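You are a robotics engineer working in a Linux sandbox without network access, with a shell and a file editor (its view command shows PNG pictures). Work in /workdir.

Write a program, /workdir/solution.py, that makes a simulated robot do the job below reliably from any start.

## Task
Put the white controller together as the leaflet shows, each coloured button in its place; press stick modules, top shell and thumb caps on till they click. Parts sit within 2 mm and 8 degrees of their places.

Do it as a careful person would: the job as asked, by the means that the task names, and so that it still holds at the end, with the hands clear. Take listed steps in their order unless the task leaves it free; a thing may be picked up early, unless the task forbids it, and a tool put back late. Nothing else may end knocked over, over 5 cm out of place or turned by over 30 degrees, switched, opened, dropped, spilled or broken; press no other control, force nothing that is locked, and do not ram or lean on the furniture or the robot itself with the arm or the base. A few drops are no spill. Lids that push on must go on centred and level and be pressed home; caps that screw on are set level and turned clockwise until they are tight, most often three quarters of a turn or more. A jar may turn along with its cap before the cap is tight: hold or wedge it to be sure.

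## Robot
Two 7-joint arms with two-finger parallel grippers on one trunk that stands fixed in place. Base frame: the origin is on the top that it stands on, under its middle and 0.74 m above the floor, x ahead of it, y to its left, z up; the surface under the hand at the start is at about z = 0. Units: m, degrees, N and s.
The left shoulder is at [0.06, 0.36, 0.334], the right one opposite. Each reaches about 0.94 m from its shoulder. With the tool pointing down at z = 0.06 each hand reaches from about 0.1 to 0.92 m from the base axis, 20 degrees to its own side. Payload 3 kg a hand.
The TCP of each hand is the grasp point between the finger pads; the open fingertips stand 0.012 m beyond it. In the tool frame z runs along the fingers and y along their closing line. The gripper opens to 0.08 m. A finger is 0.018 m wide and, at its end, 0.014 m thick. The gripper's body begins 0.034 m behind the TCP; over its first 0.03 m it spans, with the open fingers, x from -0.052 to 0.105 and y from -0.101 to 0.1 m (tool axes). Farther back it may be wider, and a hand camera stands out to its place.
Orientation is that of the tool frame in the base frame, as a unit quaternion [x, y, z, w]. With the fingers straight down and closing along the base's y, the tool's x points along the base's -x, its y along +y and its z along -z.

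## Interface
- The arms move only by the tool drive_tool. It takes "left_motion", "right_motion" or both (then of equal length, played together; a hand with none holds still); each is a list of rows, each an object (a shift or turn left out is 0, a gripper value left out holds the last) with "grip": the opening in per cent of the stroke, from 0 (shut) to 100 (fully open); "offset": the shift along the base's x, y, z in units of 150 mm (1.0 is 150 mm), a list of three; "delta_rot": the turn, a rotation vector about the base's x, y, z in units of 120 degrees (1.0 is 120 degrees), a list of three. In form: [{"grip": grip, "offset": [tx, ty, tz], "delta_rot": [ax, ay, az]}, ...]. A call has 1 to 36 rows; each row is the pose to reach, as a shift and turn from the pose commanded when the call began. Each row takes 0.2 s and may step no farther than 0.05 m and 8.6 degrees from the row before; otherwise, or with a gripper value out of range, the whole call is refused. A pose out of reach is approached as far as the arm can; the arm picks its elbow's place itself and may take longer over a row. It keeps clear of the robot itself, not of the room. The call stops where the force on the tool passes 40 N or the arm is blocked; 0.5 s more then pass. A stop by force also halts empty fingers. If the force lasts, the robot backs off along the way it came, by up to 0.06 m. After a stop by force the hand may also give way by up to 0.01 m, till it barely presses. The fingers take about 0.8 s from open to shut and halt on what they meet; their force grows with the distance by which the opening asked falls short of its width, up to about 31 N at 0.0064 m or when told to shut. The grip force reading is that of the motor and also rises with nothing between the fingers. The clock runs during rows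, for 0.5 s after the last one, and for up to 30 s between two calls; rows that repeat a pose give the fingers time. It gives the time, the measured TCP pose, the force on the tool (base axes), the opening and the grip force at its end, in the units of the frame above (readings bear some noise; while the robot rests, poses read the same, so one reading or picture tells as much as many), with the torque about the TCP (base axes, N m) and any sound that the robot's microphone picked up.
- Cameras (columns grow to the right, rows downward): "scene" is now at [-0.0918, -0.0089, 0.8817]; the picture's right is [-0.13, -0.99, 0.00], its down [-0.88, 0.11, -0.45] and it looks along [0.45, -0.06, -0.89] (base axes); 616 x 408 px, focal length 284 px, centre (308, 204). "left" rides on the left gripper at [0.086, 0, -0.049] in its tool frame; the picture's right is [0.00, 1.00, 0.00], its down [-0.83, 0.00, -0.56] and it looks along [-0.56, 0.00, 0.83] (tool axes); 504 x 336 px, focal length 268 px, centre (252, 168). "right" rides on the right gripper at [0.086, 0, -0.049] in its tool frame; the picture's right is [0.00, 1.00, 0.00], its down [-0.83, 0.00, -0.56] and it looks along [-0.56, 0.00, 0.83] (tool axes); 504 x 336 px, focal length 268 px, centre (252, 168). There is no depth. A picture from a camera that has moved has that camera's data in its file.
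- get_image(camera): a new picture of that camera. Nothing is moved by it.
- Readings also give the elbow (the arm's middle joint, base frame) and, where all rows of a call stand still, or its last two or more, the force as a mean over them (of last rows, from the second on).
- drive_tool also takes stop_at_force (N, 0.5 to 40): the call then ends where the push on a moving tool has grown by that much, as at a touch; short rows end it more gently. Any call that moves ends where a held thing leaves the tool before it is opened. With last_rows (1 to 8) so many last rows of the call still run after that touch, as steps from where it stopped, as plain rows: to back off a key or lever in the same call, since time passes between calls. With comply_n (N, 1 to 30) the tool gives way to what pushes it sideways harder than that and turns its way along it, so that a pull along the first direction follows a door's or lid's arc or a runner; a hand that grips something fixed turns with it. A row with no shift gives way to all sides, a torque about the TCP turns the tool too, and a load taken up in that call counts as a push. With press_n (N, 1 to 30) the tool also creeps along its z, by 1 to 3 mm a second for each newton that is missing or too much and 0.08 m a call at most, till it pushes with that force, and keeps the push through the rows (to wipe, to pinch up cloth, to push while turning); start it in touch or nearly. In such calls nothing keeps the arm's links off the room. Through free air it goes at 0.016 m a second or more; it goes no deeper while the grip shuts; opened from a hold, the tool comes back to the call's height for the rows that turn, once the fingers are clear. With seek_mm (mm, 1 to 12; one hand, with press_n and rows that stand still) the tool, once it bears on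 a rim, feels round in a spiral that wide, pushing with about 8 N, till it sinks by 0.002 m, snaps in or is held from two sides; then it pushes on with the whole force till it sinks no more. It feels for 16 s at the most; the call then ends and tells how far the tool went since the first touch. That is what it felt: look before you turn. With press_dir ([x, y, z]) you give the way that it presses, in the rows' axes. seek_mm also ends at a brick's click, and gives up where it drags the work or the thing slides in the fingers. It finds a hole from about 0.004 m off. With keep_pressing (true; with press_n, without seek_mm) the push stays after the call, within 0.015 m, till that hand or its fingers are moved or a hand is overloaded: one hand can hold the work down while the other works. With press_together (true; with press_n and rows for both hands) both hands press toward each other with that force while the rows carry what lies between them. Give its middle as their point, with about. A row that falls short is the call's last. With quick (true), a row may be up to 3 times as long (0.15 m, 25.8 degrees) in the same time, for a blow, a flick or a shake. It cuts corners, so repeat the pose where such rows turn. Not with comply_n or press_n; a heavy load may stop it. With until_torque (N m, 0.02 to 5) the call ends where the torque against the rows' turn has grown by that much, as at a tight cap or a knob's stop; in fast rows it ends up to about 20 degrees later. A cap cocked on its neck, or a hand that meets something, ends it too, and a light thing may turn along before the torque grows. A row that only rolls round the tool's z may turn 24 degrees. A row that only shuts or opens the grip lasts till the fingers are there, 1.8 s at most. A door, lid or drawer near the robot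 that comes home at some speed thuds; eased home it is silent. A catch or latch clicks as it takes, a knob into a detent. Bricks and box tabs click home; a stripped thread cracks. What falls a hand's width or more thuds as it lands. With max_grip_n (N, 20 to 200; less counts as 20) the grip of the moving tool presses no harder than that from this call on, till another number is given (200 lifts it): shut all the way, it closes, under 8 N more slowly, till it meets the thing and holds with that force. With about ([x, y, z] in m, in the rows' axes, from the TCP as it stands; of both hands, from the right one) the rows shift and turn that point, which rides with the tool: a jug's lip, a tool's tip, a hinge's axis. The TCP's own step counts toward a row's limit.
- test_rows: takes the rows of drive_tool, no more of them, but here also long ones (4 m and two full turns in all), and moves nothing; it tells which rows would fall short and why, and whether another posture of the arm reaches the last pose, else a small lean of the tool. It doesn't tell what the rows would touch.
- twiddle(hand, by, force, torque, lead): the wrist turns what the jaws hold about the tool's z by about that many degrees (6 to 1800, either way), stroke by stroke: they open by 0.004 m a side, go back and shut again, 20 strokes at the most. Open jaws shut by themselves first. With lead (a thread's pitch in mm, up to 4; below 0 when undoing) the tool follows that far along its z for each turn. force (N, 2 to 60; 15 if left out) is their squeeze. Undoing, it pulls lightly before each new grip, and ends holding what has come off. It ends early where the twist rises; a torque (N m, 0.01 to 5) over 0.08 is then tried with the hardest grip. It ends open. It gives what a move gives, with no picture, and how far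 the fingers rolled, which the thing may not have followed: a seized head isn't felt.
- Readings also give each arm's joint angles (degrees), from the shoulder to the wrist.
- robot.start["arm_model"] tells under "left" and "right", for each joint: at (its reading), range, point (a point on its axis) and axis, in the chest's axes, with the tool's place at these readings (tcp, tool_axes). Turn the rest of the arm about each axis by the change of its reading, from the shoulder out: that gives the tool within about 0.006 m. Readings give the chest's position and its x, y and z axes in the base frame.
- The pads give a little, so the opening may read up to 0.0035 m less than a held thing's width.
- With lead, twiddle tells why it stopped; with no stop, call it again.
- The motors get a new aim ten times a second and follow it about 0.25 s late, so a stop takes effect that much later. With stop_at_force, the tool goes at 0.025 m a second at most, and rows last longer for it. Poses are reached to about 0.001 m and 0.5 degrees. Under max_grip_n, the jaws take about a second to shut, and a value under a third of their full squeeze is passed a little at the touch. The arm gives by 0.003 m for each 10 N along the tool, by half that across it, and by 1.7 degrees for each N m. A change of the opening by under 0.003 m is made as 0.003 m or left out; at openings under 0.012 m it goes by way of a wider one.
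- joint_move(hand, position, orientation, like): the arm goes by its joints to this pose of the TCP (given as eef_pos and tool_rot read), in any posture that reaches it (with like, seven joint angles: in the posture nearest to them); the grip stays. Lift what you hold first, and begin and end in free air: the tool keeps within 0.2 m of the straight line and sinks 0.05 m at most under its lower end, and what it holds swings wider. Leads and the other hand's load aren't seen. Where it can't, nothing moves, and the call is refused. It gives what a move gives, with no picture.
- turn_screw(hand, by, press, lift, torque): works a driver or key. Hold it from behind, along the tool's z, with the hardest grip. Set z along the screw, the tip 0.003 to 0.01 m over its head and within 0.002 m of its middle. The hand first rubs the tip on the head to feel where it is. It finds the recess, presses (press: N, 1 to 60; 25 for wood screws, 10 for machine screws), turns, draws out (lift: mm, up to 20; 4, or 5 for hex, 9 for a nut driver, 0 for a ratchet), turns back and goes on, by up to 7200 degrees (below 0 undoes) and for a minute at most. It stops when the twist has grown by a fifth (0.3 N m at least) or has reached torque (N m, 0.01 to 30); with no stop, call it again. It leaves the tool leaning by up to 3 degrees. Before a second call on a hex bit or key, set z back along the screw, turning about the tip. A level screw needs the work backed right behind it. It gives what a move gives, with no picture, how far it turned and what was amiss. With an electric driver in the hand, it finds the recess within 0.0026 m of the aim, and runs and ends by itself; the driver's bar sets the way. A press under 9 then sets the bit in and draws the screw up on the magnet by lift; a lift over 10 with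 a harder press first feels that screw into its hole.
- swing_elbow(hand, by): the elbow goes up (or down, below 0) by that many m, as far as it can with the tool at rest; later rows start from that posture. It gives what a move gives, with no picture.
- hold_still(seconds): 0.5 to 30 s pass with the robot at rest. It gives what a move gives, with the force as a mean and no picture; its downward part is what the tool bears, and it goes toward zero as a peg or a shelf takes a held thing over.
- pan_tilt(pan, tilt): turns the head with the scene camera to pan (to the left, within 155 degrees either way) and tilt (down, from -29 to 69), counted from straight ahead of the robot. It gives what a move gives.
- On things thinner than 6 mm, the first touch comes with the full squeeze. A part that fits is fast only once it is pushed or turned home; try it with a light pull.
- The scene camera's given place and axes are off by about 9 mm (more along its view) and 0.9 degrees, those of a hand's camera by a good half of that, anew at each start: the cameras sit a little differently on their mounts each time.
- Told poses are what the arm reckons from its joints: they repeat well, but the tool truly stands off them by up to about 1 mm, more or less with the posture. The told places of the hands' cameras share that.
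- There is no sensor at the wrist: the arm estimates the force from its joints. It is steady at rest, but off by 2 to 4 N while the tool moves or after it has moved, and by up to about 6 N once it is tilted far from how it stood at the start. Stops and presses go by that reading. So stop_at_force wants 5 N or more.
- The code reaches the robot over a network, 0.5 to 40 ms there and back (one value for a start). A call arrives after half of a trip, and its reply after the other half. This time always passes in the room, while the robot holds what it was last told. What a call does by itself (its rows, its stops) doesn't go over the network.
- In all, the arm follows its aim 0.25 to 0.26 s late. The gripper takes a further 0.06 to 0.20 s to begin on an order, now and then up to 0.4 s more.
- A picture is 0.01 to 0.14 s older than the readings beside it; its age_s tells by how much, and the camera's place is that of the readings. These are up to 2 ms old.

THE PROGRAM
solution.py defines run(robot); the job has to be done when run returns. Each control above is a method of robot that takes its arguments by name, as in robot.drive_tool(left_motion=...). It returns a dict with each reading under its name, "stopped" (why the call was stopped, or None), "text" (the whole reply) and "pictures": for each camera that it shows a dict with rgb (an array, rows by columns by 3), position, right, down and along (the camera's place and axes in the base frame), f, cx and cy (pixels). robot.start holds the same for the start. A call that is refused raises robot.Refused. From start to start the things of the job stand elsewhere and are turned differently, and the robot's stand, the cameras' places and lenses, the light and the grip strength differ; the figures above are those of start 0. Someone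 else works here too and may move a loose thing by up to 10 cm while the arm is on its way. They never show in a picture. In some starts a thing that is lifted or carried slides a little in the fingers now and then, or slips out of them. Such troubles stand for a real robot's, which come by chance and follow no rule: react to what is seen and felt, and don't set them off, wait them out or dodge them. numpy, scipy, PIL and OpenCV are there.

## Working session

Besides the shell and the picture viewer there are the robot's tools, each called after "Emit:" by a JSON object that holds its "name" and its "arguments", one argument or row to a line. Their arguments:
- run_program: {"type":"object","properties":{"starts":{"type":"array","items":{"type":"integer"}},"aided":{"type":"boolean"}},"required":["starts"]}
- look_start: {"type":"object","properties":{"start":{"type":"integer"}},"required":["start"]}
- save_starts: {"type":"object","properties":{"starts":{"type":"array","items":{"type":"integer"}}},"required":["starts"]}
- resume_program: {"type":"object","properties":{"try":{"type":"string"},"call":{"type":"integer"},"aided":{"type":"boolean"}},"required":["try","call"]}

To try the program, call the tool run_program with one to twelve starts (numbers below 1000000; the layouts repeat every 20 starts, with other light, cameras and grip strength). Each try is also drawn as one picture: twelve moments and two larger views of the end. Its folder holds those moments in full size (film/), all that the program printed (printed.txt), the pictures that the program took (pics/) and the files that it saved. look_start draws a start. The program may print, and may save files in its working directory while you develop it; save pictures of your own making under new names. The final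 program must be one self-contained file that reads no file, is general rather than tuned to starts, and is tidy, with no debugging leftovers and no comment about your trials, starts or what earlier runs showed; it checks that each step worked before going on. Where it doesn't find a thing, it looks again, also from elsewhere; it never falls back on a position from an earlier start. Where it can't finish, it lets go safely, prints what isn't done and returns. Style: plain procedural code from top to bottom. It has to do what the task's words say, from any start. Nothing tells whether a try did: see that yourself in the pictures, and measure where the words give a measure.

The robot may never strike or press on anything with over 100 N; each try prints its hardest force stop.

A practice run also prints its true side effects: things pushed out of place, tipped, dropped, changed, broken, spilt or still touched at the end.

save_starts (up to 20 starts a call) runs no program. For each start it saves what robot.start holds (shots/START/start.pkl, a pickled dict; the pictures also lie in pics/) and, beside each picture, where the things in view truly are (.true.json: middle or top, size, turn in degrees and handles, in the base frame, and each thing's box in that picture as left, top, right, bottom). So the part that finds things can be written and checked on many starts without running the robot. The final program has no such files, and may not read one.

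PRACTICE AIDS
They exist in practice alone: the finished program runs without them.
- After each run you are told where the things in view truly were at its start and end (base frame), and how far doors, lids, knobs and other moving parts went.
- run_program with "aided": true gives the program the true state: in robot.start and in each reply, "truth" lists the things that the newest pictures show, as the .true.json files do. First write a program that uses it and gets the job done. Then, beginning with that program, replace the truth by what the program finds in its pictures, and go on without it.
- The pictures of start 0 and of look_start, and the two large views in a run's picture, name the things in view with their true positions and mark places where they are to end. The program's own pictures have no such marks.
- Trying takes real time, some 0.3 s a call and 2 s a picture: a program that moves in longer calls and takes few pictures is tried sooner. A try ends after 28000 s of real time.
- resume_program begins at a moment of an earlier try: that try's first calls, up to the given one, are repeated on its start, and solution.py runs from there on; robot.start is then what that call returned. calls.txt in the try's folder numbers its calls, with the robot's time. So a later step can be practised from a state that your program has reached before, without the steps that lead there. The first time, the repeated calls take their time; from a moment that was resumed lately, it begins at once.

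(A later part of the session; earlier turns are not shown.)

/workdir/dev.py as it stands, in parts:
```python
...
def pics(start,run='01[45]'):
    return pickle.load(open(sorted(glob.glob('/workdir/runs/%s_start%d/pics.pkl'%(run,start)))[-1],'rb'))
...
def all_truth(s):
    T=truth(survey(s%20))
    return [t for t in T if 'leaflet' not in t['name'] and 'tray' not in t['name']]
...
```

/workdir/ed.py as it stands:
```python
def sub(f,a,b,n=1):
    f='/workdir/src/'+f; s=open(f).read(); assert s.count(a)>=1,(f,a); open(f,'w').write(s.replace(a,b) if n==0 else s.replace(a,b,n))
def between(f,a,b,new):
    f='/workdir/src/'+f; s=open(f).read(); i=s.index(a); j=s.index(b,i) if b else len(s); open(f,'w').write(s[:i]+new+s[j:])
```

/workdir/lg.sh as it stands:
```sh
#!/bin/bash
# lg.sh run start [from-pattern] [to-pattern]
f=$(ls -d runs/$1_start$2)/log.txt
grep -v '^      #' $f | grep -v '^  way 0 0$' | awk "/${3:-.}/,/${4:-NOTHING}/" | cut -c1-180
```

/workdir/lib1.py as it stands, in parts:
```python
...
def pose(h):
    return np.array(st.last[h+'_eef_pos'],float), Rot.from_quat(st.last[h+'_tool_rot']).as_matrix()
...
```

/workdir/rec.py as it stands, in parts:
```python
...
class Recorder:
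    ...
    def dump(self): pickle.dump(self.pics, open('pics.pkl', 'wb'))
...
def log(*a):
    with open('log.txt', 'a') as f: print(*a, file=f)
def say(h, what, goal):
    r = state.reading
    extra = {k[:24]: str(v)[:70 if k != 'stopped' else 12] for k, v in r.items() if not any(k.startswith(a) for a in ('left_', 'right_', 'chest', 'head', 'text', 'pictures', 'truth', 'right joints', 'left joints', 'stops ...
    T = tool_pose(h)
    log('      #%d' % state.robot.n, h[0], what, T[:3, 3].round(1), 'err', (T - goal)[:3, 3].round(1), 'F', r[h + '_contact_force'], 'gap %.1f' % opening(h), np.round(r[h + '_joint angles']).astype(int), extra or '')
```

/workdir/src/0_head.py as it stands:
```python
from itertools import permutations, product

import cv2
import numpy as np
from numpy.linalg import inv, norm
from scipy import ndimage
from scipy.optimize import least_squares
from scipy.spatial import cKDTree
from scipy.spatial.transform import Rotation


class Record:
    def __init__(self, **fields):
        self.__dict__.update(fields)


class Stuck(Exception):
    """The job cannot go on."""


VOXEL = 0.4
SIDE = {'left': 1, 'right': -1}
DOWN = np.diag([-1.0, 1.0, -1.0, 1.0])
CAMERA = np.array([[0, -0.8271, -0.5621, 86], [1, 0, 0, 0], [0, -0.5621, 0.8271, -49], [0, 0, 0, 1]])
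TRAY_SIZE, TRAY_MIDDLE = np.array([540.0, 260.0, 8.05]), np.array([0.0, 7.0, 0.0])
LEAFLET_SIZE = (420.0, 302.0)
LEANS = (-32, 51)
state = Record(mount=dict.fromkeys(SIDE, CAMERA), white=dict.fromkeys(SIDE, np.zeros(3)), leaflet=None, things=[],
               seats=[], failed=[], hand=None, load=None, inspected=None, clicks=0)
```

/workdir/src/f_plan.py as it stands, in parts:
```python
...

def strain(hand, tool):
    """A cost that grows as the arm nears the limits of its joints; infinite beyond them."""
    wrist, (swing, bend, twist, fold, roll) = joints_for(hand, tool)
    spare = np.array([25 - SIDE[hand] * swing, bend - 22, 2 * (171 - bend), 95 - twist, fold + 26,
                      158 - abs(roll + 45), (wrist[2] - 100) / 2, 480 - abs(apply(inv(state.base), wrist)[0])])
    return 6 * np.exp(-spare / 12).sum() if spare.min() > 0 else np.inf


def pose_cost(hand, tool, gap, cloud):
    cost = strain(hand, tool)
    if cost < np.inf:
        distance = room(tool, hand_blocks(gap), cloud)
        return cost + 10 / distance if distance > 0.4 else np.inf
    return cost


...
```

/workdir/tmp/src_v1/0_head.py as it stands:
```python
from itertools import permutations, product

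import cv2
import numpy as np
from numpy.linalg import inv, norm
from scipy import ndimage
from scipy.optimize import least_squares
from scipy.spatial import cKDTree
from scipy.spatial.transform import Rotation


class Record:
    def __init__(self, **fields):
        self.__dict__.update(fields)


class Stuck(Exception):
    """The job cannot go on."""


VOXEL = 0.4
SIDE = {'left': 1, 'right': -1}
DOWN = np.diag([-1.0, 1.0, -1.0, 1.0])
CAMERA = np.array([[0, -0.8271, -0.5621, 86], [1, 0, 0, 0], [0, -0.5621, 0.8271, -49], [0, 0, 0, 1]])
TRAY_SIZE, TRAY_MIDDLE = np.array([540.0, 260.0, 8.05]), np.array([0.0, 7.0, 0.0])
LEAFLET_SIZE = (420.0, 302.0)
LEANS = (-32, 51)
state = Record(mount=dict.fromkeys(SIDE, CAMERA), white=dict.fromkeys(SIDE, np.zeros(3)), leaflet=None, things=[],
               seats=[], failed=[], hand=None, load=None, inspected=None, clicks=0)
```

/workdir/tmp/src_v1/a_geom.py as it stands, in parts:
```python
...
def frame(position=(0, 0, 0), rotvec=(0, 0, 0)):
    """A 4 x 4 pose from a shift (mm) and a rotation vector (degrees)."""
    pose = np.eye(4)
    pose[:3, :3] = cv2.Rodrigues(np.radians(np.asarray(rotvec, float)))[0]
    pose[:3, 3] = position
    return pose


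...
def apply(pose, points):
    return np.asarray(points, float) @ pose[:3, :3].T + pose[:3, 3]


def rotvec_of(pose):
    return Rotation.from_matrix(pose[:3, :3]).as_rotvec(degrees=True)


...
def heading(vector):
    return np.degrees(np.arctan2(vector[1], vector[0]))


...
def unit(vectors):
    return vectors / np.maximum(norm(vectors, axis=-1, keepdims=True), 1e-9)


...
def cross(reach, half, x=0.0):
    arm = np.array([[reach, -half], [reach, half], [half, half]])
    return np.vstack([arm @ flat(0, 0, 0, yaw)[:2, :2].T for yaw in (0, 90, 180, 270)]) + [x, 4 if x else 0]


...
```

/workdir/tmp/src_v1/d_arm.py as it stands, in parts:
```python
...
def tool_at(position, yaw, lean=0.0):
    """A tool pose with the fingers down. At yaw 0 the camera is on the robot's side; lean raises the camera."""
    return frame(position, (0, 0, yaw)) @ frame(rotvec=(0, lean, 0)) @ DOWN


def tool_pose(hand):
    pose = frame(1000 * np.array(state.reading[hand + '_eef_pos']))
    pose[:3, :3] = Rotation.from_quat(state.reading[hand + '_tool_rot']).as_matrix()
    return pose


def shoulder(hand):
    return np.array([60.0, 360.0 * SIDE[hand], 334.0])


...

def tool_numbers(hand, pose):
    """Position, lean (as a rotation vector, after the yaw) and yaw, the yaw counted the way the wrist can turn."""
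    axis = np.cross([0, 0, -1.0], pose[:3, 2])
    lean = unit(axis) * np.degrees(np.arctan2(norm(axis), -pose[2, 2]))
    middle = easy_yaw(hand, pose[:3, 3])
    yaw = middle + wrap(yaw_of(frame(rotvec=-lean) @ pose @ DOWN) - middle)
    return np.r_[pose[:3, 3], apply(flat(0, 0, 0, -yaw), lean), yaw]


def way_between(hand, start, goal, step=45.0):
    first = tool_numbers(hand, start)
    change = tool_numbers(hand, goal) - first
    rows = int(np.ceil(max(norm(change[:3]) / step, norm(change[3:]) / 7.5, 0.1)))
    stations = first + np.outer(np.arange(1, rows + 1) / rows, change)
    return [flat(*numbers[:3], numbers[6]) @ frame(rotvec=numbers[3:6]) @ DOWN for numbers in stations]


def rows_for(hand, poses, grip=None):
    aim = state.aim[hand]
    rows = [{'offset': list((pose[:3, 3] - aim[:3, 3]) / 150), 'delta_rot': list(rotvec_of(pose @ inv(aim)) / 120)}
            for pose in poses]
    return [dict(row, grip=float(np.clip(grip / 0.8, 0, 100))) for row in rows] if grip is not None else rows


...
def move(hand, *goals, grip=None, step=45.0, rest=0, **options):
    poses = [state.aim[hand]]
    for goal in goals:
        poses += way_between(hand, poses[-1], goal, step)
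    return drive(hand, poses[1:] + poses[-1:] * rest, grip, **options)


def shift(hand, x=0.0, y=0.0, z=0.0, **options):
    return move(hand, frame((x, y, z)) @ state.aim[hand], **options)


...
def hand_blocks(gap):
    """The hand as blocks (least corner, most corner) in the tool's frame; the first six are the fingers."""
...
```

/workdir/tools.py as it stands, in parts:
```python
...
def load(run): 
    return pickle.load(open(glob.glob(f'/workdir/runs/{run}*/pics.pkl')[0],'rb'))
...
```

```bash
cd /workdir && cat > t8.py <<'EOF'
from dev import *
import glob
def joints_for(hand, tool):
    angles = np.radians(np.arange(-209, 120, 3.0))[:, None]
    axis = tool[:3, 2]
    outward = -np.cos(angles) * tool[:3, 0] - SIDE[hand] * np.sin(angles) * tool[:3, 1]
    wrist = tool[:3, 3] - 207 * axis - 88 * outward
    span = wrist - shoulder(hand)
    length, radial = norm(span, axis=1), unit(span * [1, 1, 0])
    at_wrist = np.arccos(np.clip((392.8 ** 2 + length ** 2 - 326.6 ** 2) / (2 * 392.8 * length), -1, 1))
    slope = (np.arccos(span[:, 2] / length) + at_wrist + np.radians(12.1))[:, None]
    forearm = np.sin(slope) * radial + np.cos(slope) * [0, 0, 1]
    hinge = np.cross(outward, axis)
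    side=np.cross([0, 0, 1], radial)
    twist = np.degrees(np.arctan2((np.cross(side,hinge)*forearm).sum(1),(hinge * side).sum(1)))
    k = np.argmin(600 * abs((hinge * forearm).sum(1)) + abs(twist))
    bend = 206.8 - np.degrees(np.arccos(np.clip((392.8 ** 2 + 326.6 ** 2 - length[k] ** 2) / (2 * 392.8 * 326.6), -1, 1)))
    fold = np.degrees(np.arctan2(forearm[k] @ outward[k], forearm[k] @ axis))
    return wrist[k], np.array([heading(span[k]), np.degrees(slope[k,0])-bend,0,bend, twist[k], fold, np.degrees(angles[k, 0])])
n={'left':0,'right':0}
for f in sorted(glob.glob('runs/019_start*/pics.pkl')):
    for p in pickle.load(open(f,'rb')):
        h=p['cam']; j=np.array(p['read'][h+'_joint angles'])
        if abs(j[2])<4 and abs(j[4])>15 and n[h]<7:
            n[h]+=1; state.reading=p['read']; print(h,j,joints_for(h,tool_pose(h))[1].round(),np.round(1000*np.array(p['read'][h+'_elbow'])))
EOF
python t8.py; python -c "
import pickle;d=pickle.load(open('/workdir/shots/0/start.pkl','rb'));import pprint;pprint.pprint(d['arm_model']['right'],width=200,compact=True)"; grep -h -E "out of reach|meet" runs/019_start11/log.txt | grep -v elbow | cut -c1-290 | head -12
```

```text
right [ 46.5   6.4  -1.2 131.9 -22.5  65.9 -31. ] [ 46.   6.   0. 132. -22.  66. -32.] [ 142. -276.  639.]
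right [ 51.  -22.1   0.7 163.4 -19.8  64.6 -25.7] [ 52. -22.   0. 164. -20.  65. -26.] [  33. -392.  658.]
right [ 46.9  -7.7  -2.9 149.3 -24.   62.5 -29.9] [ 44.  -8.   0. 149. -24.  62. -29.] [  90. -334.  658.]
right [ 51.6   7.5   3.6 129.8 -18.   69.1 -24.1] [ 55.   7.   0. 130. -17.  69. -26.] [ 132. -261.  637.]
right [ 53.4  -5.5   1.7 146.3 -17.9  65.5 -23.5] [ 55.  -5.   0. 146. -18.  66. -23.] [  89. -317.  656.]
right [ 47.5   6.2  -2.1 132.1 -22.4  65.6 -30.9] [ 46.   6.   0. 132. -22.  66. -32.] [ 141. -277.  639.]
left [ 56.2  -5.7  -1.1 146.6 -18.3  65.4 -23.6] [-55.  -6.   0. 147.  19.  65. -23.] [ 90. 319. 657.]
left [ 44.2  17.6   1.6 161.7 -23.6   1.  -20.8] [-52.  17.   0. 163.   0.   0. -38.] [183. 237. 610.]
left [ 58.3  -5.6  -3.1 146.4 -18.5  65.5 -23.2] [-55.  -6.   0. 146.  19.  65. -23.] [ 91. 319. 657.]
left [ 55.5  18.7  -2.2 113.7 -17.6  73.  -27.7] [-53.  19.   0. 114.  19.  73. -26.] [164. 214. 607.]
right [-24.5  18.   -3.1 162.6 -66.9  -0.9  27.6] [-13.  16.   0. 169.  -1.  -5. -23.] [ 218. -437.  609.]
left [ 40.1  -9.7   2.1 151.6 -24.6  62.2 -32. ] [-42. -10.   0. 152.  25.  62. -32.] [ 80. 339. 659.]
left [ 78.   35.4   3.8 118.8  38.3   5.5 -52.6] [-82.  35.   0. 118. -43.   7. -56.] [107. 114. 544.]
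left [ 39.6 -23.9   0.2 165.4 -26.   61.4 -33.3] [-39. -24.   0. 165.  27.  61. -32.] [ 19. 393. 656.]
{'at': [21.11, 2.81, 4.77, 112.75, -0.26, 64.45, 26.0],
 'axis': [[0.0, 0.0, 1.0], [-0.3602, 0.9329, 0.0], [0.0457, 0.0176, 0.9988], [-0.4365, 0.8997, 0.0041], [0.811, 0.3954, -0.4312], [-0.4382, 0.8989, 0.0], [0.0, 0.0, -1.0]],
 'point': [[0.06, -0.36, 0.0], [0.06, -0.36, 0.0], [0.0744, -0.3544, 0.3157], [0.1486, -0.3184, 0.3116], [0.4921, -0.1514, 0.2205], [0.4921, -0.1514, 0.2205], [0.5712, -0.1128, 0.1135]],
 'range': [[-164.0, 164.0], [-99.0, 99.0], [-164.0, 164.0], [6.0, 174.0], [-164.0, 164.0], [-33.0, 179.0], [-209.0, 119.0]],
 'slides': [False, False, False, False, False, False, False],
 'tcp': [0.5712, -0.1128, 0.0135],
 'tool_axes': [[-1.0, 0.0003, 0.0], [0.0002, 1.0, 0.0], [0.0, 0.0, -1.0]]}
      #330 l drive  [ 174.3 -266.4   63.4] err [16.5  6.8 27.5] F [1.7, 0.9, -0.9] gap 49.3 [ 58  38  18 120 -21   4  -4] {'left hand out of reach, ': "row 2 (row 2: the arm would meet the robot's body; short by 0.007 m an"}
      #331 l drive  [ 148.9 -241.5   68.1] err [ 2.8 -2.6  3.7] F [1.4, -1.1, -1.4] gap 44.3 [ 20  64  60 108 -31  47 -87] {'left hand out of reach, ': "row 15 (row 15: the arm would meet the robot's body; short by 0.004 m "}
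      #333 l drive  [ 164.  -253.1   68.5] err [-29.3  21.7   0.8] F [1.5, 0.9, -2.3] gap 44.3 [ 84  34  -3 115  21  25 -63] {'left hand out of reach, ': "row 8 (row 8: the arm would meet the robot's body; short by 0.001 m an"}
      #336 l drive  [ 176.1 -265.6   63.7] err [18.3  7.6 27.8] F [2.8, 0.7, -1.1] gap 49.3 [ 80  36   3 118  38   5 -51] {'left hand out of reach, ': "row 2 (row 2: the arm would meet the robot's body; short by 0.008 m an"}
      #342 r drive  [ 172.1 -277.1   63.6] err [10.5 -1.5 27.6] F [-0.1, 0.2, 0.5] gap 44.0 [ 12   6   5 170  22  54   3] {'right hand out of reach,': "row 3 (row 3: the arm would meet the robot's body; short by 0.012 m an"}
      #344 l drive  [ 153.9 -224.7   74.9] err [ 7.8 14.2  7.3] F [1.8, 0.7, -1.3] gap 44.0 [  79   36   -5  108   40   55 -137] {'left hand out of reach, ': "row 21 (row 21: the arm would meet the robot's body; short by 0.018 m "}
      #345 l drive  [ 174.8 -249.5   71.8] err [-17.6  21.4   3.1] F [0.8, 0.0, -0.1] gap 44.0 [ 84  35  -5 110   4  36 -24] {'left hand out of reach, ': "row 13 (row 13: the arm would meet the robot's body; short by 0.003 m "}
      #348 l drive  [ 177.8 -265.8   63.8] err [20.   7.4 27.9] F [2.0, 1.1, -0.7] gap 49.0 [ 71  36   9 120  17   4 -34] {'left hand out of reach, ': "row 2 (row 2: the arm would meet the robot's body; short by 0.01 m and"}
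      #354 r drive  [ 171.7 -277.1   64.1] err [10.1 -1.5 28.1] F [-1.7, 0.2, 0.4] gap 44.0 [ 12   6   6 170  21  55   3] {'right hand out of reach,': "row 3 (row 3: the arm would meet the robot's body; short by 0.01 m and"}
      #356 l drive  [ 153.5 -224.1   75.6] err [ 7.4 14.8  8. ] F [1.9, 0.3, -2.6] gap 44.0 [  63   36   12  109   29   51 -130] {'left hand out of reach, ': "row 21 (row 21: the arm would meet the robot's body; short by 0.018 m "}
      #357 l drive  [ 175.3 -249.9   72.6] err [-17.   20.9   3.7] F [0.7, 1.2, -1.2] gap 44.0 [ 83  35  -4 110   3  37 -23] {'left hand out of reach, ': "row 13 (row 13: the arm would meet the robot's body; short by 0.003 m "}
      #360 l drive  [ 176.5 -266.3   63. ] err [18.7  6.9 27.1] F [3.0, 0.4, -0.9] gap 49.0 [ 71  36  10 120  14   3 -32] {'left hand out of reach, ': "row 2 (row 2: the arm would meet the robot's body; short by 0.008 m an"}
```

Emit:
{"name": "look_start", "arguments": {
  "start": 11
}}

```text
t: 0.0
left_eef_pos: [0.5807, 0.1867, 0.3257]
left_tool_rot: [0.0, 1.0, 0.0, 0.0]
left_contact_force: [0.0, 0.0, 0.0]
left_torque: [0.0, 0.0, 0.0]
left_finger_gap: 0.08
left_gripper_force: 0.0
left_joint angles: [13.6, 0.6, 4.8, 118.8, -0.1, 60.6, 18.5]
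left_elbow: [0.1409, 0.3331, 0.6491]
right_eef_pos: [0.4996, -0.2215, 0.2465]
right_tool_rot: [0.0, 1.0, 0.0, 0.0]
right_contact_force: [0.0, 0.0, 0.0]
right_torque: [0.0, 0.0, 0.0]
right_finger_gap: 0.08
right_gripper_force: 0.1
right_joint angles: [-18.4, -9.8, 35.8, 141.5, 7.9, 46.8, 11.6]
right_elbow: [0.0869, -0.318, 0.6568]
chest position: [0.0001, 0.0, 0.3338]
chest axes: [[1.0, 0.0004, 0.0], [-0.0004, 1.0, 0.0], [0.0, 0.0, 1.0]]
head pan, tilt: [-6.6, 65.5]
pictures: runs/022_start11/pics/000_scene.png, runs/022_start11/pics/000_right.png, runs/022_start11/pics/000_left.png
```

View /workdir/runs/019_start11/film.png

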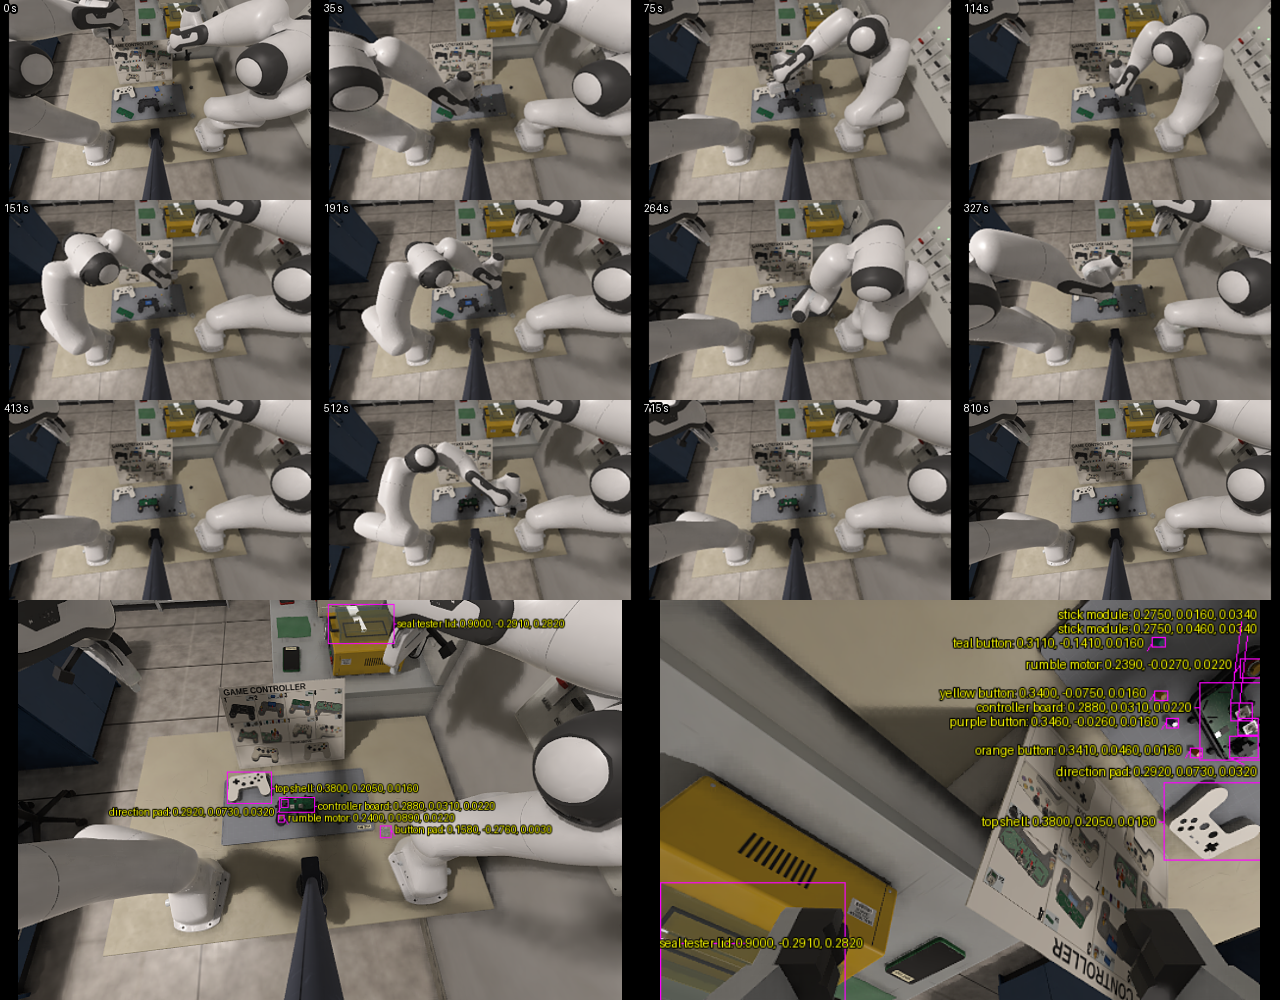

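```bash
cd /workdir && python - <<'EOF'
from ed import *
between('d_arm.py','def joints_for','def tool_numbers','''def joints_for(hand, tool):
    """The places of the wrist and the elbow and the seven joint angles at this pose, with the elbow straight up."""
    rolls = np.radians(np.arange(-209, 120, 3.0))[:, None]
    axis, side = tool[:3, 2], SIDE[hand]
    outward = -np.cos(rolls) * tool[:3, 0] - side * np.sin(rolls) * tool[:3, 1]
    wrist = tool[:3, 3] - 207 * axis - 88 * outward
    span = wrist - shoulder(hand)
    length, radial = norm(span, axis=1), unit(span * [1, 1, 0])
    at_wrist = np.arccos(np.clip((FOREARM ** 2 + length ** 2 - UPPER_ARM ** 2) / (2 * FOREARM * length), -1, 1))
    slope = (np.arccos(span[:, 2] / length) + at_wrist + np.radians(12.1))[:, None]
    forearm = np.sin(slope) * radial + np.cos(slope) * [0, 0, 1]
    hinge, across = np.cross(outward, axis), np.cross([0, 0, 1], radial)
    twist = np.degrees(np.arctan2((np.cross(across, hinge) * forearm).sum(1), (hinge * across).sum(1)))
    k = np.argmin(600 * abs((hinge * forearm).sum(1)) + abs(twist))
    at_elbow = np.arccos(np.clip((FOREARM ** 2 + UPPER_ARM ** 2 - length[k] ** 2) / (2 * FOREARM * UPPER_ARM), -1, 1))
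    bend = 206.8 - np.degrees(at_elbow)
    lift = np.degrees(slope[k, 0]) - bend
    fold = np.degrees(np.arctan2(forearm[k] @ outward[k], forearm[k] @ axis))
    elbow = shoulder(hand) + radial[k] * UPPER_ARM * np.sin(np.radians(lift + 14.6))
    angles = [-side * heading(span[k]), lift, 0, bend, -side * twist[k], fold, np.degrees(rolls[k, 0])]
    return wrist[k], elbow, np.array(angles)


''')
sub('0_head.py',"SIDE = {","UPPER_ARM, FOREARM = 326.6, 392.8\nSIDE = {")
between('f_plan.py','def strain','def pose_cost','''def strain(hand, tool):
    """A cost that grows as the arm nears the limits of its joints or leaves the room over the table; infinite beyond."""
    wrist, elbow, (_, _, _, bend, twist, fold, roll) = joints_for(hand, tool)
    spare = np.array([(25 + SIDE[hand] * (shoulder(hand) - elbow)[1]) / 1.5, bend - 22, 2 * (171 - bend), 95 - abs(twist),
                      fold + 26, 158 - abs(roll + 45), (wrist[2] - 100) / 2, 480 - abs(apply(inv(state.base), wrist)[0])])
    return 6 * np.exp(-spare / 12).sum() if spare.min() > 0 else np.inf


''')
EOF
cat > exp/jm.py <<'EOF'
def jm(hand,goal):
    like=joints_for(hand,goal)[2]; t=state.reading['t']
    try:
        state.reading=state.robot.joint_move(hand=hand,position=list(goal[:3,3]/1000),orientation=list(Rotation.from_matrix(goal[:3,:3]).as_quat()),like=list(like))
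        state.aim[hand]=goal; say(hand,'jm',goal); log('   like',like.round(),'dt %.1f'%(state.reading['t']-t),state.reading[hand+'_elbow'],'rot err',rotvec_of(inv(goal)@tool_pose(hand)))
    except state.robot.Refused as e: log('REFUSED',e)
def look_over():
    jm('right',tool_at((640,-270,420),45)); log(state.reading['text'])
    shift('right',z=-10); shift('right',z=10)
    jm('left',tool_at((350,-100,150),-90))
    move('left',tool_at((400,150,150),-90)); jm('left',state.aim['left']); shift('left',x=1)
    jm('left',tool_at((350,-100,150),-90))
    out=[]; hand='left'
    for direction in (10,50,90):
      for yaw in range(-225,46,45):
        for lean,z in ((0,15),(40,20),(-30,20),(0,60)):
            far=tool_at((*(shoulder('right')[:2]+260*np.array([np.cos(np.radians(direction)),np.sin(np.radians(direction))])),z),yaw,lean)
            if strain(hand,far)==np.inf: continue
            u=unit((shoulder('right')-far[:3,3])*[1,1,0]); line=[frame(u*8*k)@far for k in range(1,25)]
            poses=way_between(hand,state.aim[hand],far,45)[1::2][-11:]+[far]+line
            try: r=state.robot.test_rows(left_motion=rows_for(hand,poses))
            except state.robot.Refused as e: log('REF',e); continue
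            out.append((direction,yaw,lean,z,poses,{k:v for k,v in r.items() if k!='pictures'}))
    pickle.dump(out,open('tests.pkl','wb'))
    raise Stuck('end')
def park(hand): pass
EOF
./mk.sh exp/jm.py
```

```text
(no output)
```

Emit:
{"name": "run_program", "arguments": {
  "starts": [11]
}}

```text
start 11: the program ran to its end; ended at 12 s after 75 calls; force stops 0; side effects: none; picture: runs/023_start11/film.png
truly, at the start (base frame, m): rumble motor middle [0.436, -0.177, 0.012], turned -115.0 degrees; rumble motor middle [0.436, -0.098, 0.012], turned -29.0 degrees; controller battery middle [0.395, -0.043, 0.011], turned 16.0 degrees; controller board middle [0.225, 0.2, 0.011], turned 59.0 degrees; button pad middle [0.158, -0.276, 0.003], turned -96.0 degrees; direction pad middle [0.384, -0.312, 0.009], turned 110.0 degrees; top shell middle [0.381, 0.205, 0.016], turned -84.0 degrees; controller leaflet middle [0.569, 0.035, 0.133], turned -89.0 degrees; work tray middle [0.295, 0.03, 0.008], turned -90.0 degrees; seal tester lid middle [0.9, -0.291, 0.282], turned to -0.0 degrees (shut 0.0, open 100.0); seal tester middle [0.9, -0.296, 0.197], turned -180.0 degrees; phone middle [0.9, 0.0, 0.145], turned 87.0 degrees; lower shell middle [0.266, 0.03, 0.017], turned -90.0 degrees
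truly, at the end (base frame, m): rumble motor middle [0.436, -0.098, 0.012], turned -29.0 degrees; controller battery middle [0.395, -0.043, 0.011], turned 16.0 degrees; controller board middle [0.225, 0.2, 0.011], turned 59.0 degrees; button pad middle [0.158, -0.276, 0.003], turned -96.0 degrees; direction pad middle [0.384, -0.312, 0.009], turned 110.0 degrees; top shell middle [0.381, 0.205, 0.016], turned -84.0 degrees; work tray middle [0.295, 0.03, 0.008], turned -90.0 degrees; lower shell middle [0.266, 0.03, 0.017], turned -90.0 degrees; controller leaflet middle [0.569, 0.035, 0.133], turned -89.0 degrees; seal tester lid middle [0.9, -0.291, 0.282], turned to -0.0 degrees (shut 0.0, open 100.0); seal tester middle [0.9, -0.296, 0.197], turned -180.0 degrees
truly, parts that move: seal tester lid turns from 0 (shut) to 100 (open) degrees: -0 at the start, -0 to -0 on the way, -0 at the end
Not finished: end - still to be put in: everything
```

```bash
cd /workdir && d=$(ls -d runs/*_start11 | tail -1); cut -c1-250 $d/log.txt | head -50; python - <<EOF
import pickle
o=pickle.load(open('$d/tests.pkl','rb')); print(len(o)); print(o[0][:4],o[0][5]); print(o[30][:4],o[30][5])
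EOF
```

```text
      #1 r jm [ 640.3 -269.6  420.1] err [0.3 0.4 0.1] F [-0.3, -0.6, -0.5] gap 80.0 [ 10   5  -1 100   0  76 -36] 
   like [  9.   4.   0. 100.  -0.  76. -35.] dt 2.3 [0.1659, -0.343, 0.642] rot err [-0.36 -0.03  0.23]
t: 2.3
left_eef_pos: [0.5808, 0.1866, 0.3256]
left_tool_rot: [0.0, 1.0, 0.0, 0.0]
left_contact_force: [0.1, 0.1, -0.1]
left_torque: [0.01, 0.0, -0.01]
left_finger_gap: 0.08
left_gripper_force: 0.0
left_joint angles: [13.6, 0.6, 4.8, 118.8, -0.1, 60.6, 18.5]
left_elbow: [0.1409, 0.3331, 0.6491]
right_eef_pos: [0.6403, -0.2696, 0.4201]
right_tool_rot: [-0.381, 0.925, 0.003, -0.001]
right_contact_force: [-0.3, -0.6, -0.5]
right_torque: [-0.01, 0.05, -0.19]
right_finger_gap: 0.08
right_gripper_force: 0.1
right_joint angles: [9.6, 4.6, -0.9, 99.8, 0.3, 75.9, -36.1]
right_elbow: [0.1659, -0.343, 0.642]
chest position: [0.0001, 0.0, 0.3338]
chest axes: [[1.0, 0.0, 0.0], [0.0, 1.0, 0.0], [0.0, 0.0, 1.0]]
head pan, tilt: [-6.6, 65.5]
      #2 r drive  [ 639.9 -269.7  409.7] err [-0.1  0.3 -0.3] F [-0.7, -0.9, 1.2] gap 80.0 [ 10   5  -1 101   0  74 -36] 
      #3 r drive  [ 640.  -269.7  420.5] err [0.  0.3 0.5] F [-0.2, -0.5, -1.2] gap 80.0 [ 10   4  -1 100   0  76 -36] 
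      #4 l jm [ 350.1 -100.1  149.8] err [ 0.1 -0.1 -0.2] F [1.8, -0.1, -0.6] gap 80.0 [ 56  15   2 129  -1  36 -32] 
   like [ 58.  15.   0. 129.  -0.  36. -32.] dt 2.0 [0.1489, 0.2239, 0.618] rot err [0.   0.   0.16]
      #5 l drive  [399.7 150.3 149.9] err [-0.3  0.3 -0.1] F [0.8, -0.2, -0.2] gap 80.0 [ 39  -5  -8 156  -1  28 -58] 
      #6 l jm [399.9 150.  150. ] err [-0.1  0.   0. ] F [0.8, -0.4, -0.1] gap 80.0 [ 30  -5   2 156   0  28 -59] 
   like [ 32.  -5.   0. 156.   1.  28. -59.] dt 1.0 [0.1083, 0.3302, 0.656] rot err [ 0.08 -0.08  0.16]
      #7 l drive  [400.9 149.9 149.8] err [-0.1 -0.1 -0.2] F [0.6, -0.2, -0.2] gap 80.0 [ 30  -4   1 156   0  28 -59] 
      #8 l jm [ 349.5 -100.1  150.1] err [-0.5 -0.1  0.1] F [1.3, 0.6, -0.5] gap 80.0 [ 55  15   2 129  -1  36 -32] 
   like [ 58.  15.   0. 129.  -0.  36. -32.] dt 1.7 [0.149, 0.2248, 0.6181] rot err [0.16 0.   0.16]
STUCK end
67
(10, -225, 0, 15) {'stopped': None, 'text': "left hand would fall short: row 20, 21, 22, 23, 24, 25, 26, 27, 28, 29, 30, 31, 32, 33, 34 (row 20: the arm would meet the robot's body; short by 0.004 m and 0.0 degrees; no clear posture reaches the last pose from here)", 'left hand would fall short': "row 20, 21, 22, 23, 24, 25, 26, 27, 28, 29, 30, 31, 32, 33, 34 (row 20: the arm would meet the robot's body; short by 0.004 m and 0.0 degrees; no clear posture reaches the last pose from here)"}
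(50, -180, 0, 60) {'stopped': None, 'text': "left hand would fall short: row 18, 19, 20, 21, 22, 23, 24, 25, 26, 27, 28, 29, 30, 31 (row 18: the arm would meet the robot's body; short by 0.01 m and 0.0 degrees; no clear posture reaches the last pose from here)", 'left hand would fall short': "row 18, 19, 20, 21, 22, 23, 24, 25, 26, 27, 28, 29, 30, 31 (row 18: the arm would meet the robot's body; short by 0.01 m and 0.0 degrees; no clear posture reaches the last pose from here)"}
```

```bash
cd /workdir && cat > t9.py <<'EOF'
from dev import *
import re
o=pickle.load(open('runs/023_start11/tests.pkl','rb'))
def dense(b): 
    return np.array([(x,y,z) for x in np.linspace(b[0,0],b[1,0],7) for y in np.linspace(b[0,1],b[1,1],9) for z in np.linspace(b[0,2],b[1,2],5)])
B=hand_blocks(80)
for d,yaw,lean,z,poses,r in o:
    t=r['text']; m=re.search(r'\(row (\d+): ([^;]*); short by ([\d.]+)',t)
    if not m: print(d,yaw,lean,z,t[:60]); continue
    k=int(m.group(1)); 
    if k<=len(poses)-24 or 'body' not in m.group(2): print(d,yaw,lean,z,'row',k-len(poses)+24,m.group(2)); continue
    u=unit((poses[-1]-poses[-2])[:3,3]); pose=frame(-u*1000*float(m.group(3)))@poses[k-1]
    res=[]
    for i,b in enumerate(B):
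        p=apply(pose,dense(b)); dist=norm(p[:,:2]-shoulder('right')[:2],axis=1); res.append((dist.min(),i,p[dist.argmin(),2]))
    res.sort(); w=joints_for('left',pose)[0]
    print(d,yaw,lean,z,'tcp r %.0f'%norm(pose[:2,3]-shoulder('right')[:2]),' '.join('%.0f(b%d z%.0f)'%x for x in res[:2]),'wrist %.0f'%norm(w[:2]-shoulder('right')[:2]))
EOF
python t9.py | awk '{printf "%s%s", $0, (NR%2?"   | ":"\n")}'
```

```text
10 -225 0 15 tcp r 184 97(b6 z125) 108(b8 z275) wrist 198   | 10 -225 -30 20 row 0 the arm is stretched
10 -225 0 60 tcp r 184 97(b6 z170) 108(b8 z320) wrist 198   | 10 -180 0 15 tcp r 156 99(b8 z275) 102(b7 z95) wrist 174
10 -180 40 20 row -1 the arm would meet the robot's body   | 10 -180 -30 20 tcp r 127 102(b7 z84) 113(b0 z14) wrist 207
10 -180 0 60 row 13 the arm would meet the other arm   | 10 -135 0 15 tcp r 152 77(b8 z275) 100(b7 z95) wrist 174
10 -135 40 20 row 0 the arm would meet the robot's body   | 10 -135 -30 20 tcp r 131 96(b3 z14) 102(b7 z84) wrist 193
10 -135 0 60 tcp r 155 80(b8 z320) 103(b7 z140) wrist 177   | 10 -90 0 15 tcp r 205 102(b6 z125) 137(b5 z60) wrist 213
10 -90 40 20 row -1 the arm is stretched   | 10 -90 -30 20 tcp r 197 98(b6 z60) 132(b5 z41) wrist 193
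10 -90 0 60 tcp r 205 102(b6 z170) 137(b5 z105) wrist 213   | 10 -45 0 15 tcp r 181 94(b6 z125) 105(b8 z275) wrist 196
10 -45 40 20 row -1 the arm is stretched   | 10 -45 -30 20 tcp r 219 94(b6 z104) 124(b8 z162) wrist 268
10 -45 0 60 tcp r 180 94(b6 z170) 104(b8 z320) wrist 195   | 10 0 0 15 tcp r 213 106(b10 z110) 133(b9 z100) wrist 220
10 0 40 20 tcp r 146 99(b10 z130) 108(b9 z98) wrist 250   | 10 0 -30 20 tcp r 228 47(b8 z218) 88(b10 z50) wrist 193
10 0 0 60 row 7 the arm would meet the other arm   | 10 45 40 20 tcp r 142 93(b10 z130) 103(b9 z98) wrist 217
50 -225 0 15 tcp r 206 104(b6 z125) 138(b2 z60) wrist 267   | 50 -225 -30 20 tcp r 206 104(b6 z49) 138(b2 z30) wrist 234
50 -225 0 60 tcp r 206 104(b6 z170) 138(b2 z105) wrist 267   | 50 -180 0 15 tcp r 184 104(b6 z125) 107(b8 z275) wrist 249
50 -180 40 20 tcp r 234 100(b6 z90) 124(b8 z231) wrist 244   | 50 -180 -30 20 tcp r 150 95(b6 z60) 103(b0 z14) wrist 231
50 -180 0 60 tcp r 182 102(b6 z170) 105(b8 z320) wrist 247   | 50 -135 0 15 tcp r 158 102(b8 z275) 105(b7 z95) wrist 224
50 -135 40 20 row 0 the arm would meet the robot's body   | 50 -135 -30 20 tcp r 128 105(b7 z84) 117(b0 z14) wrist 217
50 -135 0 60 tcp r 158 102(b8 z320) 105(b7 z140) wrist 224   | 50 -90 0 15 tcp r 157 80(b8 z275) 98(b6 z125) wrist 223
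50 -90 40 20 row 5 the arm would meet the other arm   | 50 -90 -30 20 tcp r 135 95(b3 z14) 102(b4 z31) wrist 300
50 -90 0 60 tcp r 157 80(b8 z320) 98(b6 z170) wrist 223   | 50 -45 0 15 tcp r 208 106(b6 z125) 140(b5 z60) wrist 269
50 -45 40 20 tcp r 206 104(b6 z75) 138(b5 z46) wrist 239   | 50 -45 -30 20 tcp r 204 103(b6 z60) 137(b5 z41) wrist 222
50 -45 0 60 tcp r 208 106(b6 z170) 140(b5 z105) wrist 269   | 50 0 0 15 tcp r 177 98(b6 z125) 100(b8 z275) wrist 242
50 0 40 20 tcp r 143 95(b3 z17) 97(b6 z60) wrist 240   | 50 0 0 60 tcp r 177 98(b6 z170) 100(b8 z320) wrist 242
50 45 40 20 tcp r 147 101(b10 z130) 110(b9 z98) wrist 245   | 90 -225 0 15 tcp r 181 103(b8 z275) 108(b10 z110) wrist 269
90 -225 -30 20 tcp r 226 104(b6 z104) 105(b8 z185) wrist 231   | 90 -225 0 60 row 10 the arm would meet the other arm
90 -180 0 15 row 0 the arm would meet the robot's body   | 90 -180 40 20 row -2 the arm would meet the robot's body
90 -180 -30 20 tcp r 203 102(b6 z60) 136(b2 z41) wrist 259   | 90 -180 0 60 tcp r 204 103(b6 z170) 137(b2 z105) wrist 292
90 -135 0 15 row -1 the arm would meet the robot's body   | 90 -135 40 20 row 0 the arm would meet the robot's body
90 -135 0 60 row 0 the arm would meet the robot's body   | 90 -90 0 15 row 14 the arm would meet the other arm
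90 -90 40 20 row -1 the arm would meet the robot's body   | 90 -90 0 60 row 10 the arm would meet the other arm
90 -45 0 15 row -1 the arm would meet the robot's body   | 90 -45 40 20 tcp r 225 92(b6 z90) 104(b8 z126) wrist 208
90 -45 0 60 row 0 the arm would meet the robot's body   | 90 0 0 15 row -1 the arm would meet the robot's body
90 0 40 20 tcp r 202 101(b6 z60) 135(b5 z41) wrist 259   | 90 0 0 60 row -1 the arm would meet the robot's body
90 45 -30 20 row -3 the arm would meet the robot's body   | 
```

```bash
cd /workdir && ./lg.sh 019 6 | grep -E "motor|STEP" | head -24; ./lg.sh 019 3 | grep -E "module|STEP" | head -24; python - <<'EOF'
from dev import *
for s in (6,3):
    for t in all_truth(s):
        if 'motor' in t['name'] or 'module' in t['name']: print(s,t['name'],t['centre'],t['tilt'])
EOF
```

```text
  found motor [505.86 -17.96   9.74] tilt 89 score 0.74
  found motor [427.29  87.79  19.55] tilt 0 score 0.41
STEP battery t=76
STEP motor t=132
  seen motor [426.15  92.69  17.99] moved [-1.14  4.9  -1.55] tilt 90.8 yaw -170 score 0.03
  found motor [506.17 -18.35   9.93] tilt 90 score 0.73
  found motor [428.75   7.35  19.55] tilt 0 score 0.39
  seen motor [426.91   7.78  19.55] moved [-1.84  0.42  0.  ] tilt 0.0 yaw 128 score 0.41
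  CHECK motor 0.49 [-0.64  0.   -0.52] [-1.37  0.88 -1.22] False
STEP motor t=212
  seen motor [502.91 -17.29  10.14] moved [-3.26  1.06  0.21] tilt 91.0 yaw -3 score 0.48
  seen motor [399.5  -90.31  16.59] moved [-0.64 -0.69 -1.67] tilt 91.9 yaw -149 score 0.41
  seen motor [400.72 -87.69  19.55] moved [-1.25 -0.16  0.  ] tilt 0.0 yaw 163 score 0.45
  CHECK motor 0.48 [ 0.58 -0.94  0.74] [-1.17 -1.03 -2.46] False
STEP board t=330
STEP module t=412
STEP module t=470
STEP direction pad t=575
  found module [ 312.04 -156.11   12.3 ] tilt 98 score 0.53
  found module [325.82 -87.97  14.93] tilt 89 score 0.48
STEP battery t=80
STEP motor t=140
STEP motor t=169
STEP board t=341
  found module [ 546.22 -116.33    7.08] tilt 92 score 0.58
  found module [ 313.54 -150.19   17.68] tilt 0 score 0.51
STEP module t=414
  seen module [ 313.11 -150.75   17.68] moved [-0.43 -0.57 -0.  ] tilt 0.0 yaw -1 score 0.43
  CHECK module 0.46 [0.   0.28 0.46] [1.57 0.9  0.07] True
STEP module t=447
  found module [ 272.18 -246.91   13.62] tilt 93 score 0.48
  seen module [ 272.7  -252.      7.43] moved [ 0.53 -5.09 -6.19] tilt 90.2 yaw -86 score 0.12
  found module [ 387.77 -106.06   13.97] tilt 90 score 0.56
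  seen module [ 387.63 -107.49   14.67] moved [-0.14 -1.43  0.7 ] tilt 89.4 yaw 7 score 0.41
  seen module [ 396.82 -110.57   17.68] moved [0.16 0.37 0.  ] tilt 0.0 yaw -92 score 0.44
  CHECK module 0.58 [-0.34  0.27  0.84] [ 0.79  1.8  -0.12] True
STEP direction pad t=600
STEP button pad t=651
6 rumble motor [0.504, -0.017, 0.01] 90
6 rumble motor [0.426, 0.088, 0.019] 0
6 stick module [0.324, -0.078, 0.015] 90
6 stick module [0.294, -0.164, 0.015] 90
3 rumble motor [0.454, 0.008, 0.019] 0
3 rumble motor [0.401, 0.06, 0.019] 0
3 stick module [0.325, -0.088, 0.015] 90
3 stick module [0.313, -0.15, 0.018] 0
```

```bash
cd /workdir && ./lg.sh 019 3 "STEP motor t=169" "STEP direction" | grep -vE "found (teal|yellow|purple|orange|cap|top|direction|button pad)" | cut -c1-140; python - <<'EOF'
from dev import *
for t in all_truth(3): print(t['name'],t['centre'],t['tilt'],end='; ')
EOF
```

```text
STEP motor t=169
  plan right direct [456.21   5.94  29.68   0.     0.     0.    18.86] 30
  seen motor [455.21   7.57  18.43] moved [-1.01  1.63  0.  ] tilt 0.0 yaw -157 score 0.58
  plan right direct [455.21   7.57  29.68   0.     0.     0.    23.26] 30
  taken 0.67 [-0.73 -0.09 -0.04] gap 18.7
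  held 0.65 [ 0.09 -0.06 -0.03] [ 0.1   0.01 -0.05]
  carrier lower shell 0.32 [-0.22 -0.7   0.59] 0.26
  held 0.68 [ 0.06  0.04 -0.02] [-0.04  0.04  0.11]
  carrier lower shell 0.37 [-0.3  -0.63  0.39] -0.15
  held 0.68 [ 0.04  0.01 -0.02] [-0.02  0.05  0.1 ]
  carrier lower shell 0.40 [ 0.1  -0.01  0.63] -0.17
  held 0.67 [ 0.01 -0.01 -0.01] [0.01 0.04 0.11]
  carrier lower shell 0.37 [-0.21  0.32  0.31] 0.11
  held 0.67 [ 0.04  0.05 -0.01] [-0.01  0.04  0.08]
  carrier lower shell 0.39 [ 0.01 -0.15  0.4 ] -0.06
  held 0.68 [ 0.01  0.03 -0.01] [-0.02  0.03  0.05]
  carrier lower shell 0.39 [ 0.24 -0.1   0.53] -0.07
  held 0.68 [ 0.    0.02 -0.01] [-0.01  0.06  0.04]
  carrier lower shell 0.39 [-0.25 -0.02  0.59] 0.12
  put down [ 414.6  -133.71   28.85   -0.     -0.4     0.    150.  ] tilt 0.035564585127559306
  held 0.58 [-0.02  0.09  0.  ] [-0.01 -0.04 -0.06]
  plan right direct [ 414.25 -133.8    29.68    0.      0.      0.    149.52] 30
  seen motor [ 414.22 -133.74   18.43] moved [-0.03  0.05  0.  ] tilt 0.0 yaw -29 score 0.37
  plan right direct [ 414.22 -133.74   29.68    0.      0.      0.    150.63] 30
  taken 0.69 [ 0.02  0.01 -0.05] gap 18.7
  held 0.64 [ 0.01 -0.14 -0.01] [-0.02 -0.02  0.23]
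  carrier lower shell 0.31 [0.4  0.28 0.35] 0.06
  held 0.64 [-0.02  0.11 -0.02] [-0.03  0.05  0.11]
  carrier lower shell 0.38 [-0.52 -0.27  0.55] -0.07
  held 0.64 [-0.01 -0.04 -0.02] [0.   0.06 0.06]
  carrier lower shell 0.38 [-0.11  0.16  0.51] -0.08
  held 0.64 [ 0.05 -0.02 -0.02] [0.   0.06 0.05]
  carrier lower shell 0.39 [ 0.16 -0.16  0.41] 0.05
  held 0.64 [ 0.06  0.   -0.02] [-0.    0.06  0.04]
  carrier lower shell 0.40 [0.05 0.15 0.5 ] -0.00
  held 0.64 [ 0.04 -0.01 -0.02] [0.01 0.07 0.03]
  carrier lower shell 0.39 [0.23 0.11 0.52] -0.06
  held 0.65 [ 0.04  0.   -0.02] [0.01 0.06 0.03]
  carrier lower shell 0.39 [-0.26 -0.28  0.52] 0.06
  put down [ 414.1  -133.67   29.32   -0.     -0.44    0.    150.  ] tilt 0.015806826346895262
  held 0.59 [ 0.02  0.13 -0.01] [ 0.01  0.05 -0.09]
  plan right direct [ 413.61 -134.16   29.68    0.      0.      0.    150.04] 30
  seen motor [ 414.15 -135.17   18.43] moved [ 0.54 -1.02  0.  ] tilt 0.0 yaw -29 score 0.42
  plan right direct [ 414.15 -135.17   29.68    0.      0.      0.    151.4 ] 30
  taken 0.69 [-0.6   0.13 -0.02] gap 18.7
  held 0.64 [ 0.   -0.18  0.02] [-0.01 -0.09  0.23]
  carrier lower shell 0.33 [0.12 0.52 0.2 ] 0.01
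  held 0.68 [ 0.02 -0.02  0.  ] [-0.03 -0.02  0.15]
  carrier lower shell 0.41 [-0.26 -0.36  0.44] 0.03
  held 0.67 [0.   0.05 0.  ] [-0.03  0.    0.15]
  carrier lower shell 0.38 [-0.06  0.24  0.48] 0.02
  carrier lower shell 0.33 [ 0.43 -0.19  0.3 ] -0.38
  CHECK motor 0.47 [-0.56  1.39  0.52] [ 1.73  1.5  -1.73] False
STEP board t=341
  NO PLAN
  found module [ 546.22 -116.33    7.08] tilt 92 score 0.58
  found module [ 313.54 -150.19   17.68] tilt 0 score 0.51
  found board [294.4  220.62   9.73] tilt 0 score 0.45
  plan right direct [289.84 240.1   19.58   0.     0.     0.   102.57] 56.3
  seen board [296.35 220.35   9.73] moved [ 1.95 -0.27  0.  ] tilt 0.0 yaw -78 score 0.32
  plan right direct [291.85 239.84  19.58   0.     0.     0.   102.38] 56.3
  taken 0.44 [-1.09  0.22 -0.05] gap 45.2
  held 0.44 [ 0.08  0.02 -0.05] [-0.07 -0.11  0.12]
  carrier lower shell 0.50 [0.55 0.88 0.59] -0.23
  carrier lower shell 0.55 [0.14 0.14 0.45] 0.11
  CHECK board 0.55 [ 0.24 -0.2   0.09] [-0.02  0.09  0.06] False
STEP module t=414
  plan right direct [ 313.54 -150.19   24.68    0.      0.      0.     88.83] 26
  seen module [ 313.11 -150.75   17.68] moved [-0.43 -0.57 -0.  ] tilt 0.0 yaw -1 score 0.43
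  plan right direct [ 313.11 -150.75   24.68    0.      0.      0.     88.7 ] 26
  taken 0.64 [-0.81  0.01 -0.04] gap 15.0
  held 0.60 [-0.06 -0.1  -0.  ] [ 0.11 -0.02  0.4 ]
  carrier board 0.53 [-0.08 -0.43  0.39] 0.16
  carrier board 0.55 [ 0.55 -0.26  0.24] 0.68
  CHECK module 0.46 [0.   0.28 0.46] [1.57 0.9  0.07] True
STEP module t=447
  NO PLAN
  found module [ 272.18 -246.91   13.62] tilt 93 score 0.48
  plan left move [ 272.04 -247.65   23.5    -0.     39.      0.   -100.55] 26
  plan left move [ 272.04 -247.65   23.46   -0.    -32.      0.   -280.55] 26
  way 2 0
  seen module [ 272.7  -252.      7.43] moved [ 0.53 -5.09 -6.19] tilt 90.2 yaw -86 score 0.12
  found module [ 387.77 -106.06   13.97] tilt 90 score 0.56
  plan right move [ 386.54 -106.25   22.97    0.    -22.      0.    188.38] 26
  seen module [ 387.63 -107.49   14.67] moved [-0.14 -1.43  0.7 ] tilt 89.4 yaw 7 score 0.41
  plan right move [ 388.38 -107.4    22.24    0.    -22.      0.    187.41] 26
  taken 0.62 [-2.1   0.09  0.54] gap 15.3
  put down [ 397.04 -106.17   24.31   -0.     51.      0.     90.  ] tilt 16.435253481213348
  held 0.49 [-0.07 -0.19 -0.04] [-0.02 -0.02  0.56]
  plan right direct [ 396.66 -110.93   24.68    0.      0.      0.     89.59] 26
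  seen module [ 396.82 -110.57   17.68] moved [0.16 0.37 0.  ] tilt 0.0 yaw -92 score 0.44
  plan right direct [ 396.82 -110.57   24.68    0.      0.      0.     88.47] 26
  taken 0.68 [-0.28 -0.09 -0.  ] gap 15.0
  held 0.61 [-0.02 -0.01  0.01] [ 0.   -0.01  0.13]
  carrier board 0.54 [ 0.31 -0.41  0.39] -0.48
  carrier board 0.56 [-0.    0.25  0.6 ] -0.18
  CHECK module 0.58 [-0.34  0.27  0.84] [ 0.79  1.8  -0.12] True
STEP direction pad t=600
rumble motor [0.454, 0.008, 0.019] 0; rumble motor [0.401, 0.06, 0.019] 0; controller battery [0.39, -0.149, 0.011] 0; controller board [0.295, 0.221, 0.011] 0; button pad [0.281, -0.248, 0.008] 16; teal button [0.463, 0.084, 0.016] 0; direction pad [0.457, -0.272, 0.009] 0; top shell [0.397, 0.21, 0.016] 0; lower shell [0.316, 0.03, 0.017] 0; yellow button [0.413, 0.025, 0.016] 0; purple button [0.434, -0.042, 0.016] 0; orange button [0.385, 0.012, 0.016] 0; stick module [0.325, -0.088, 0.015] 90; thumb cap [0.257, -0.1, 0.014] 0; stick module [0.313, -0.15, 0.018] 0; thumb cap [0.262, -0.135, 0.014] 0; 
```

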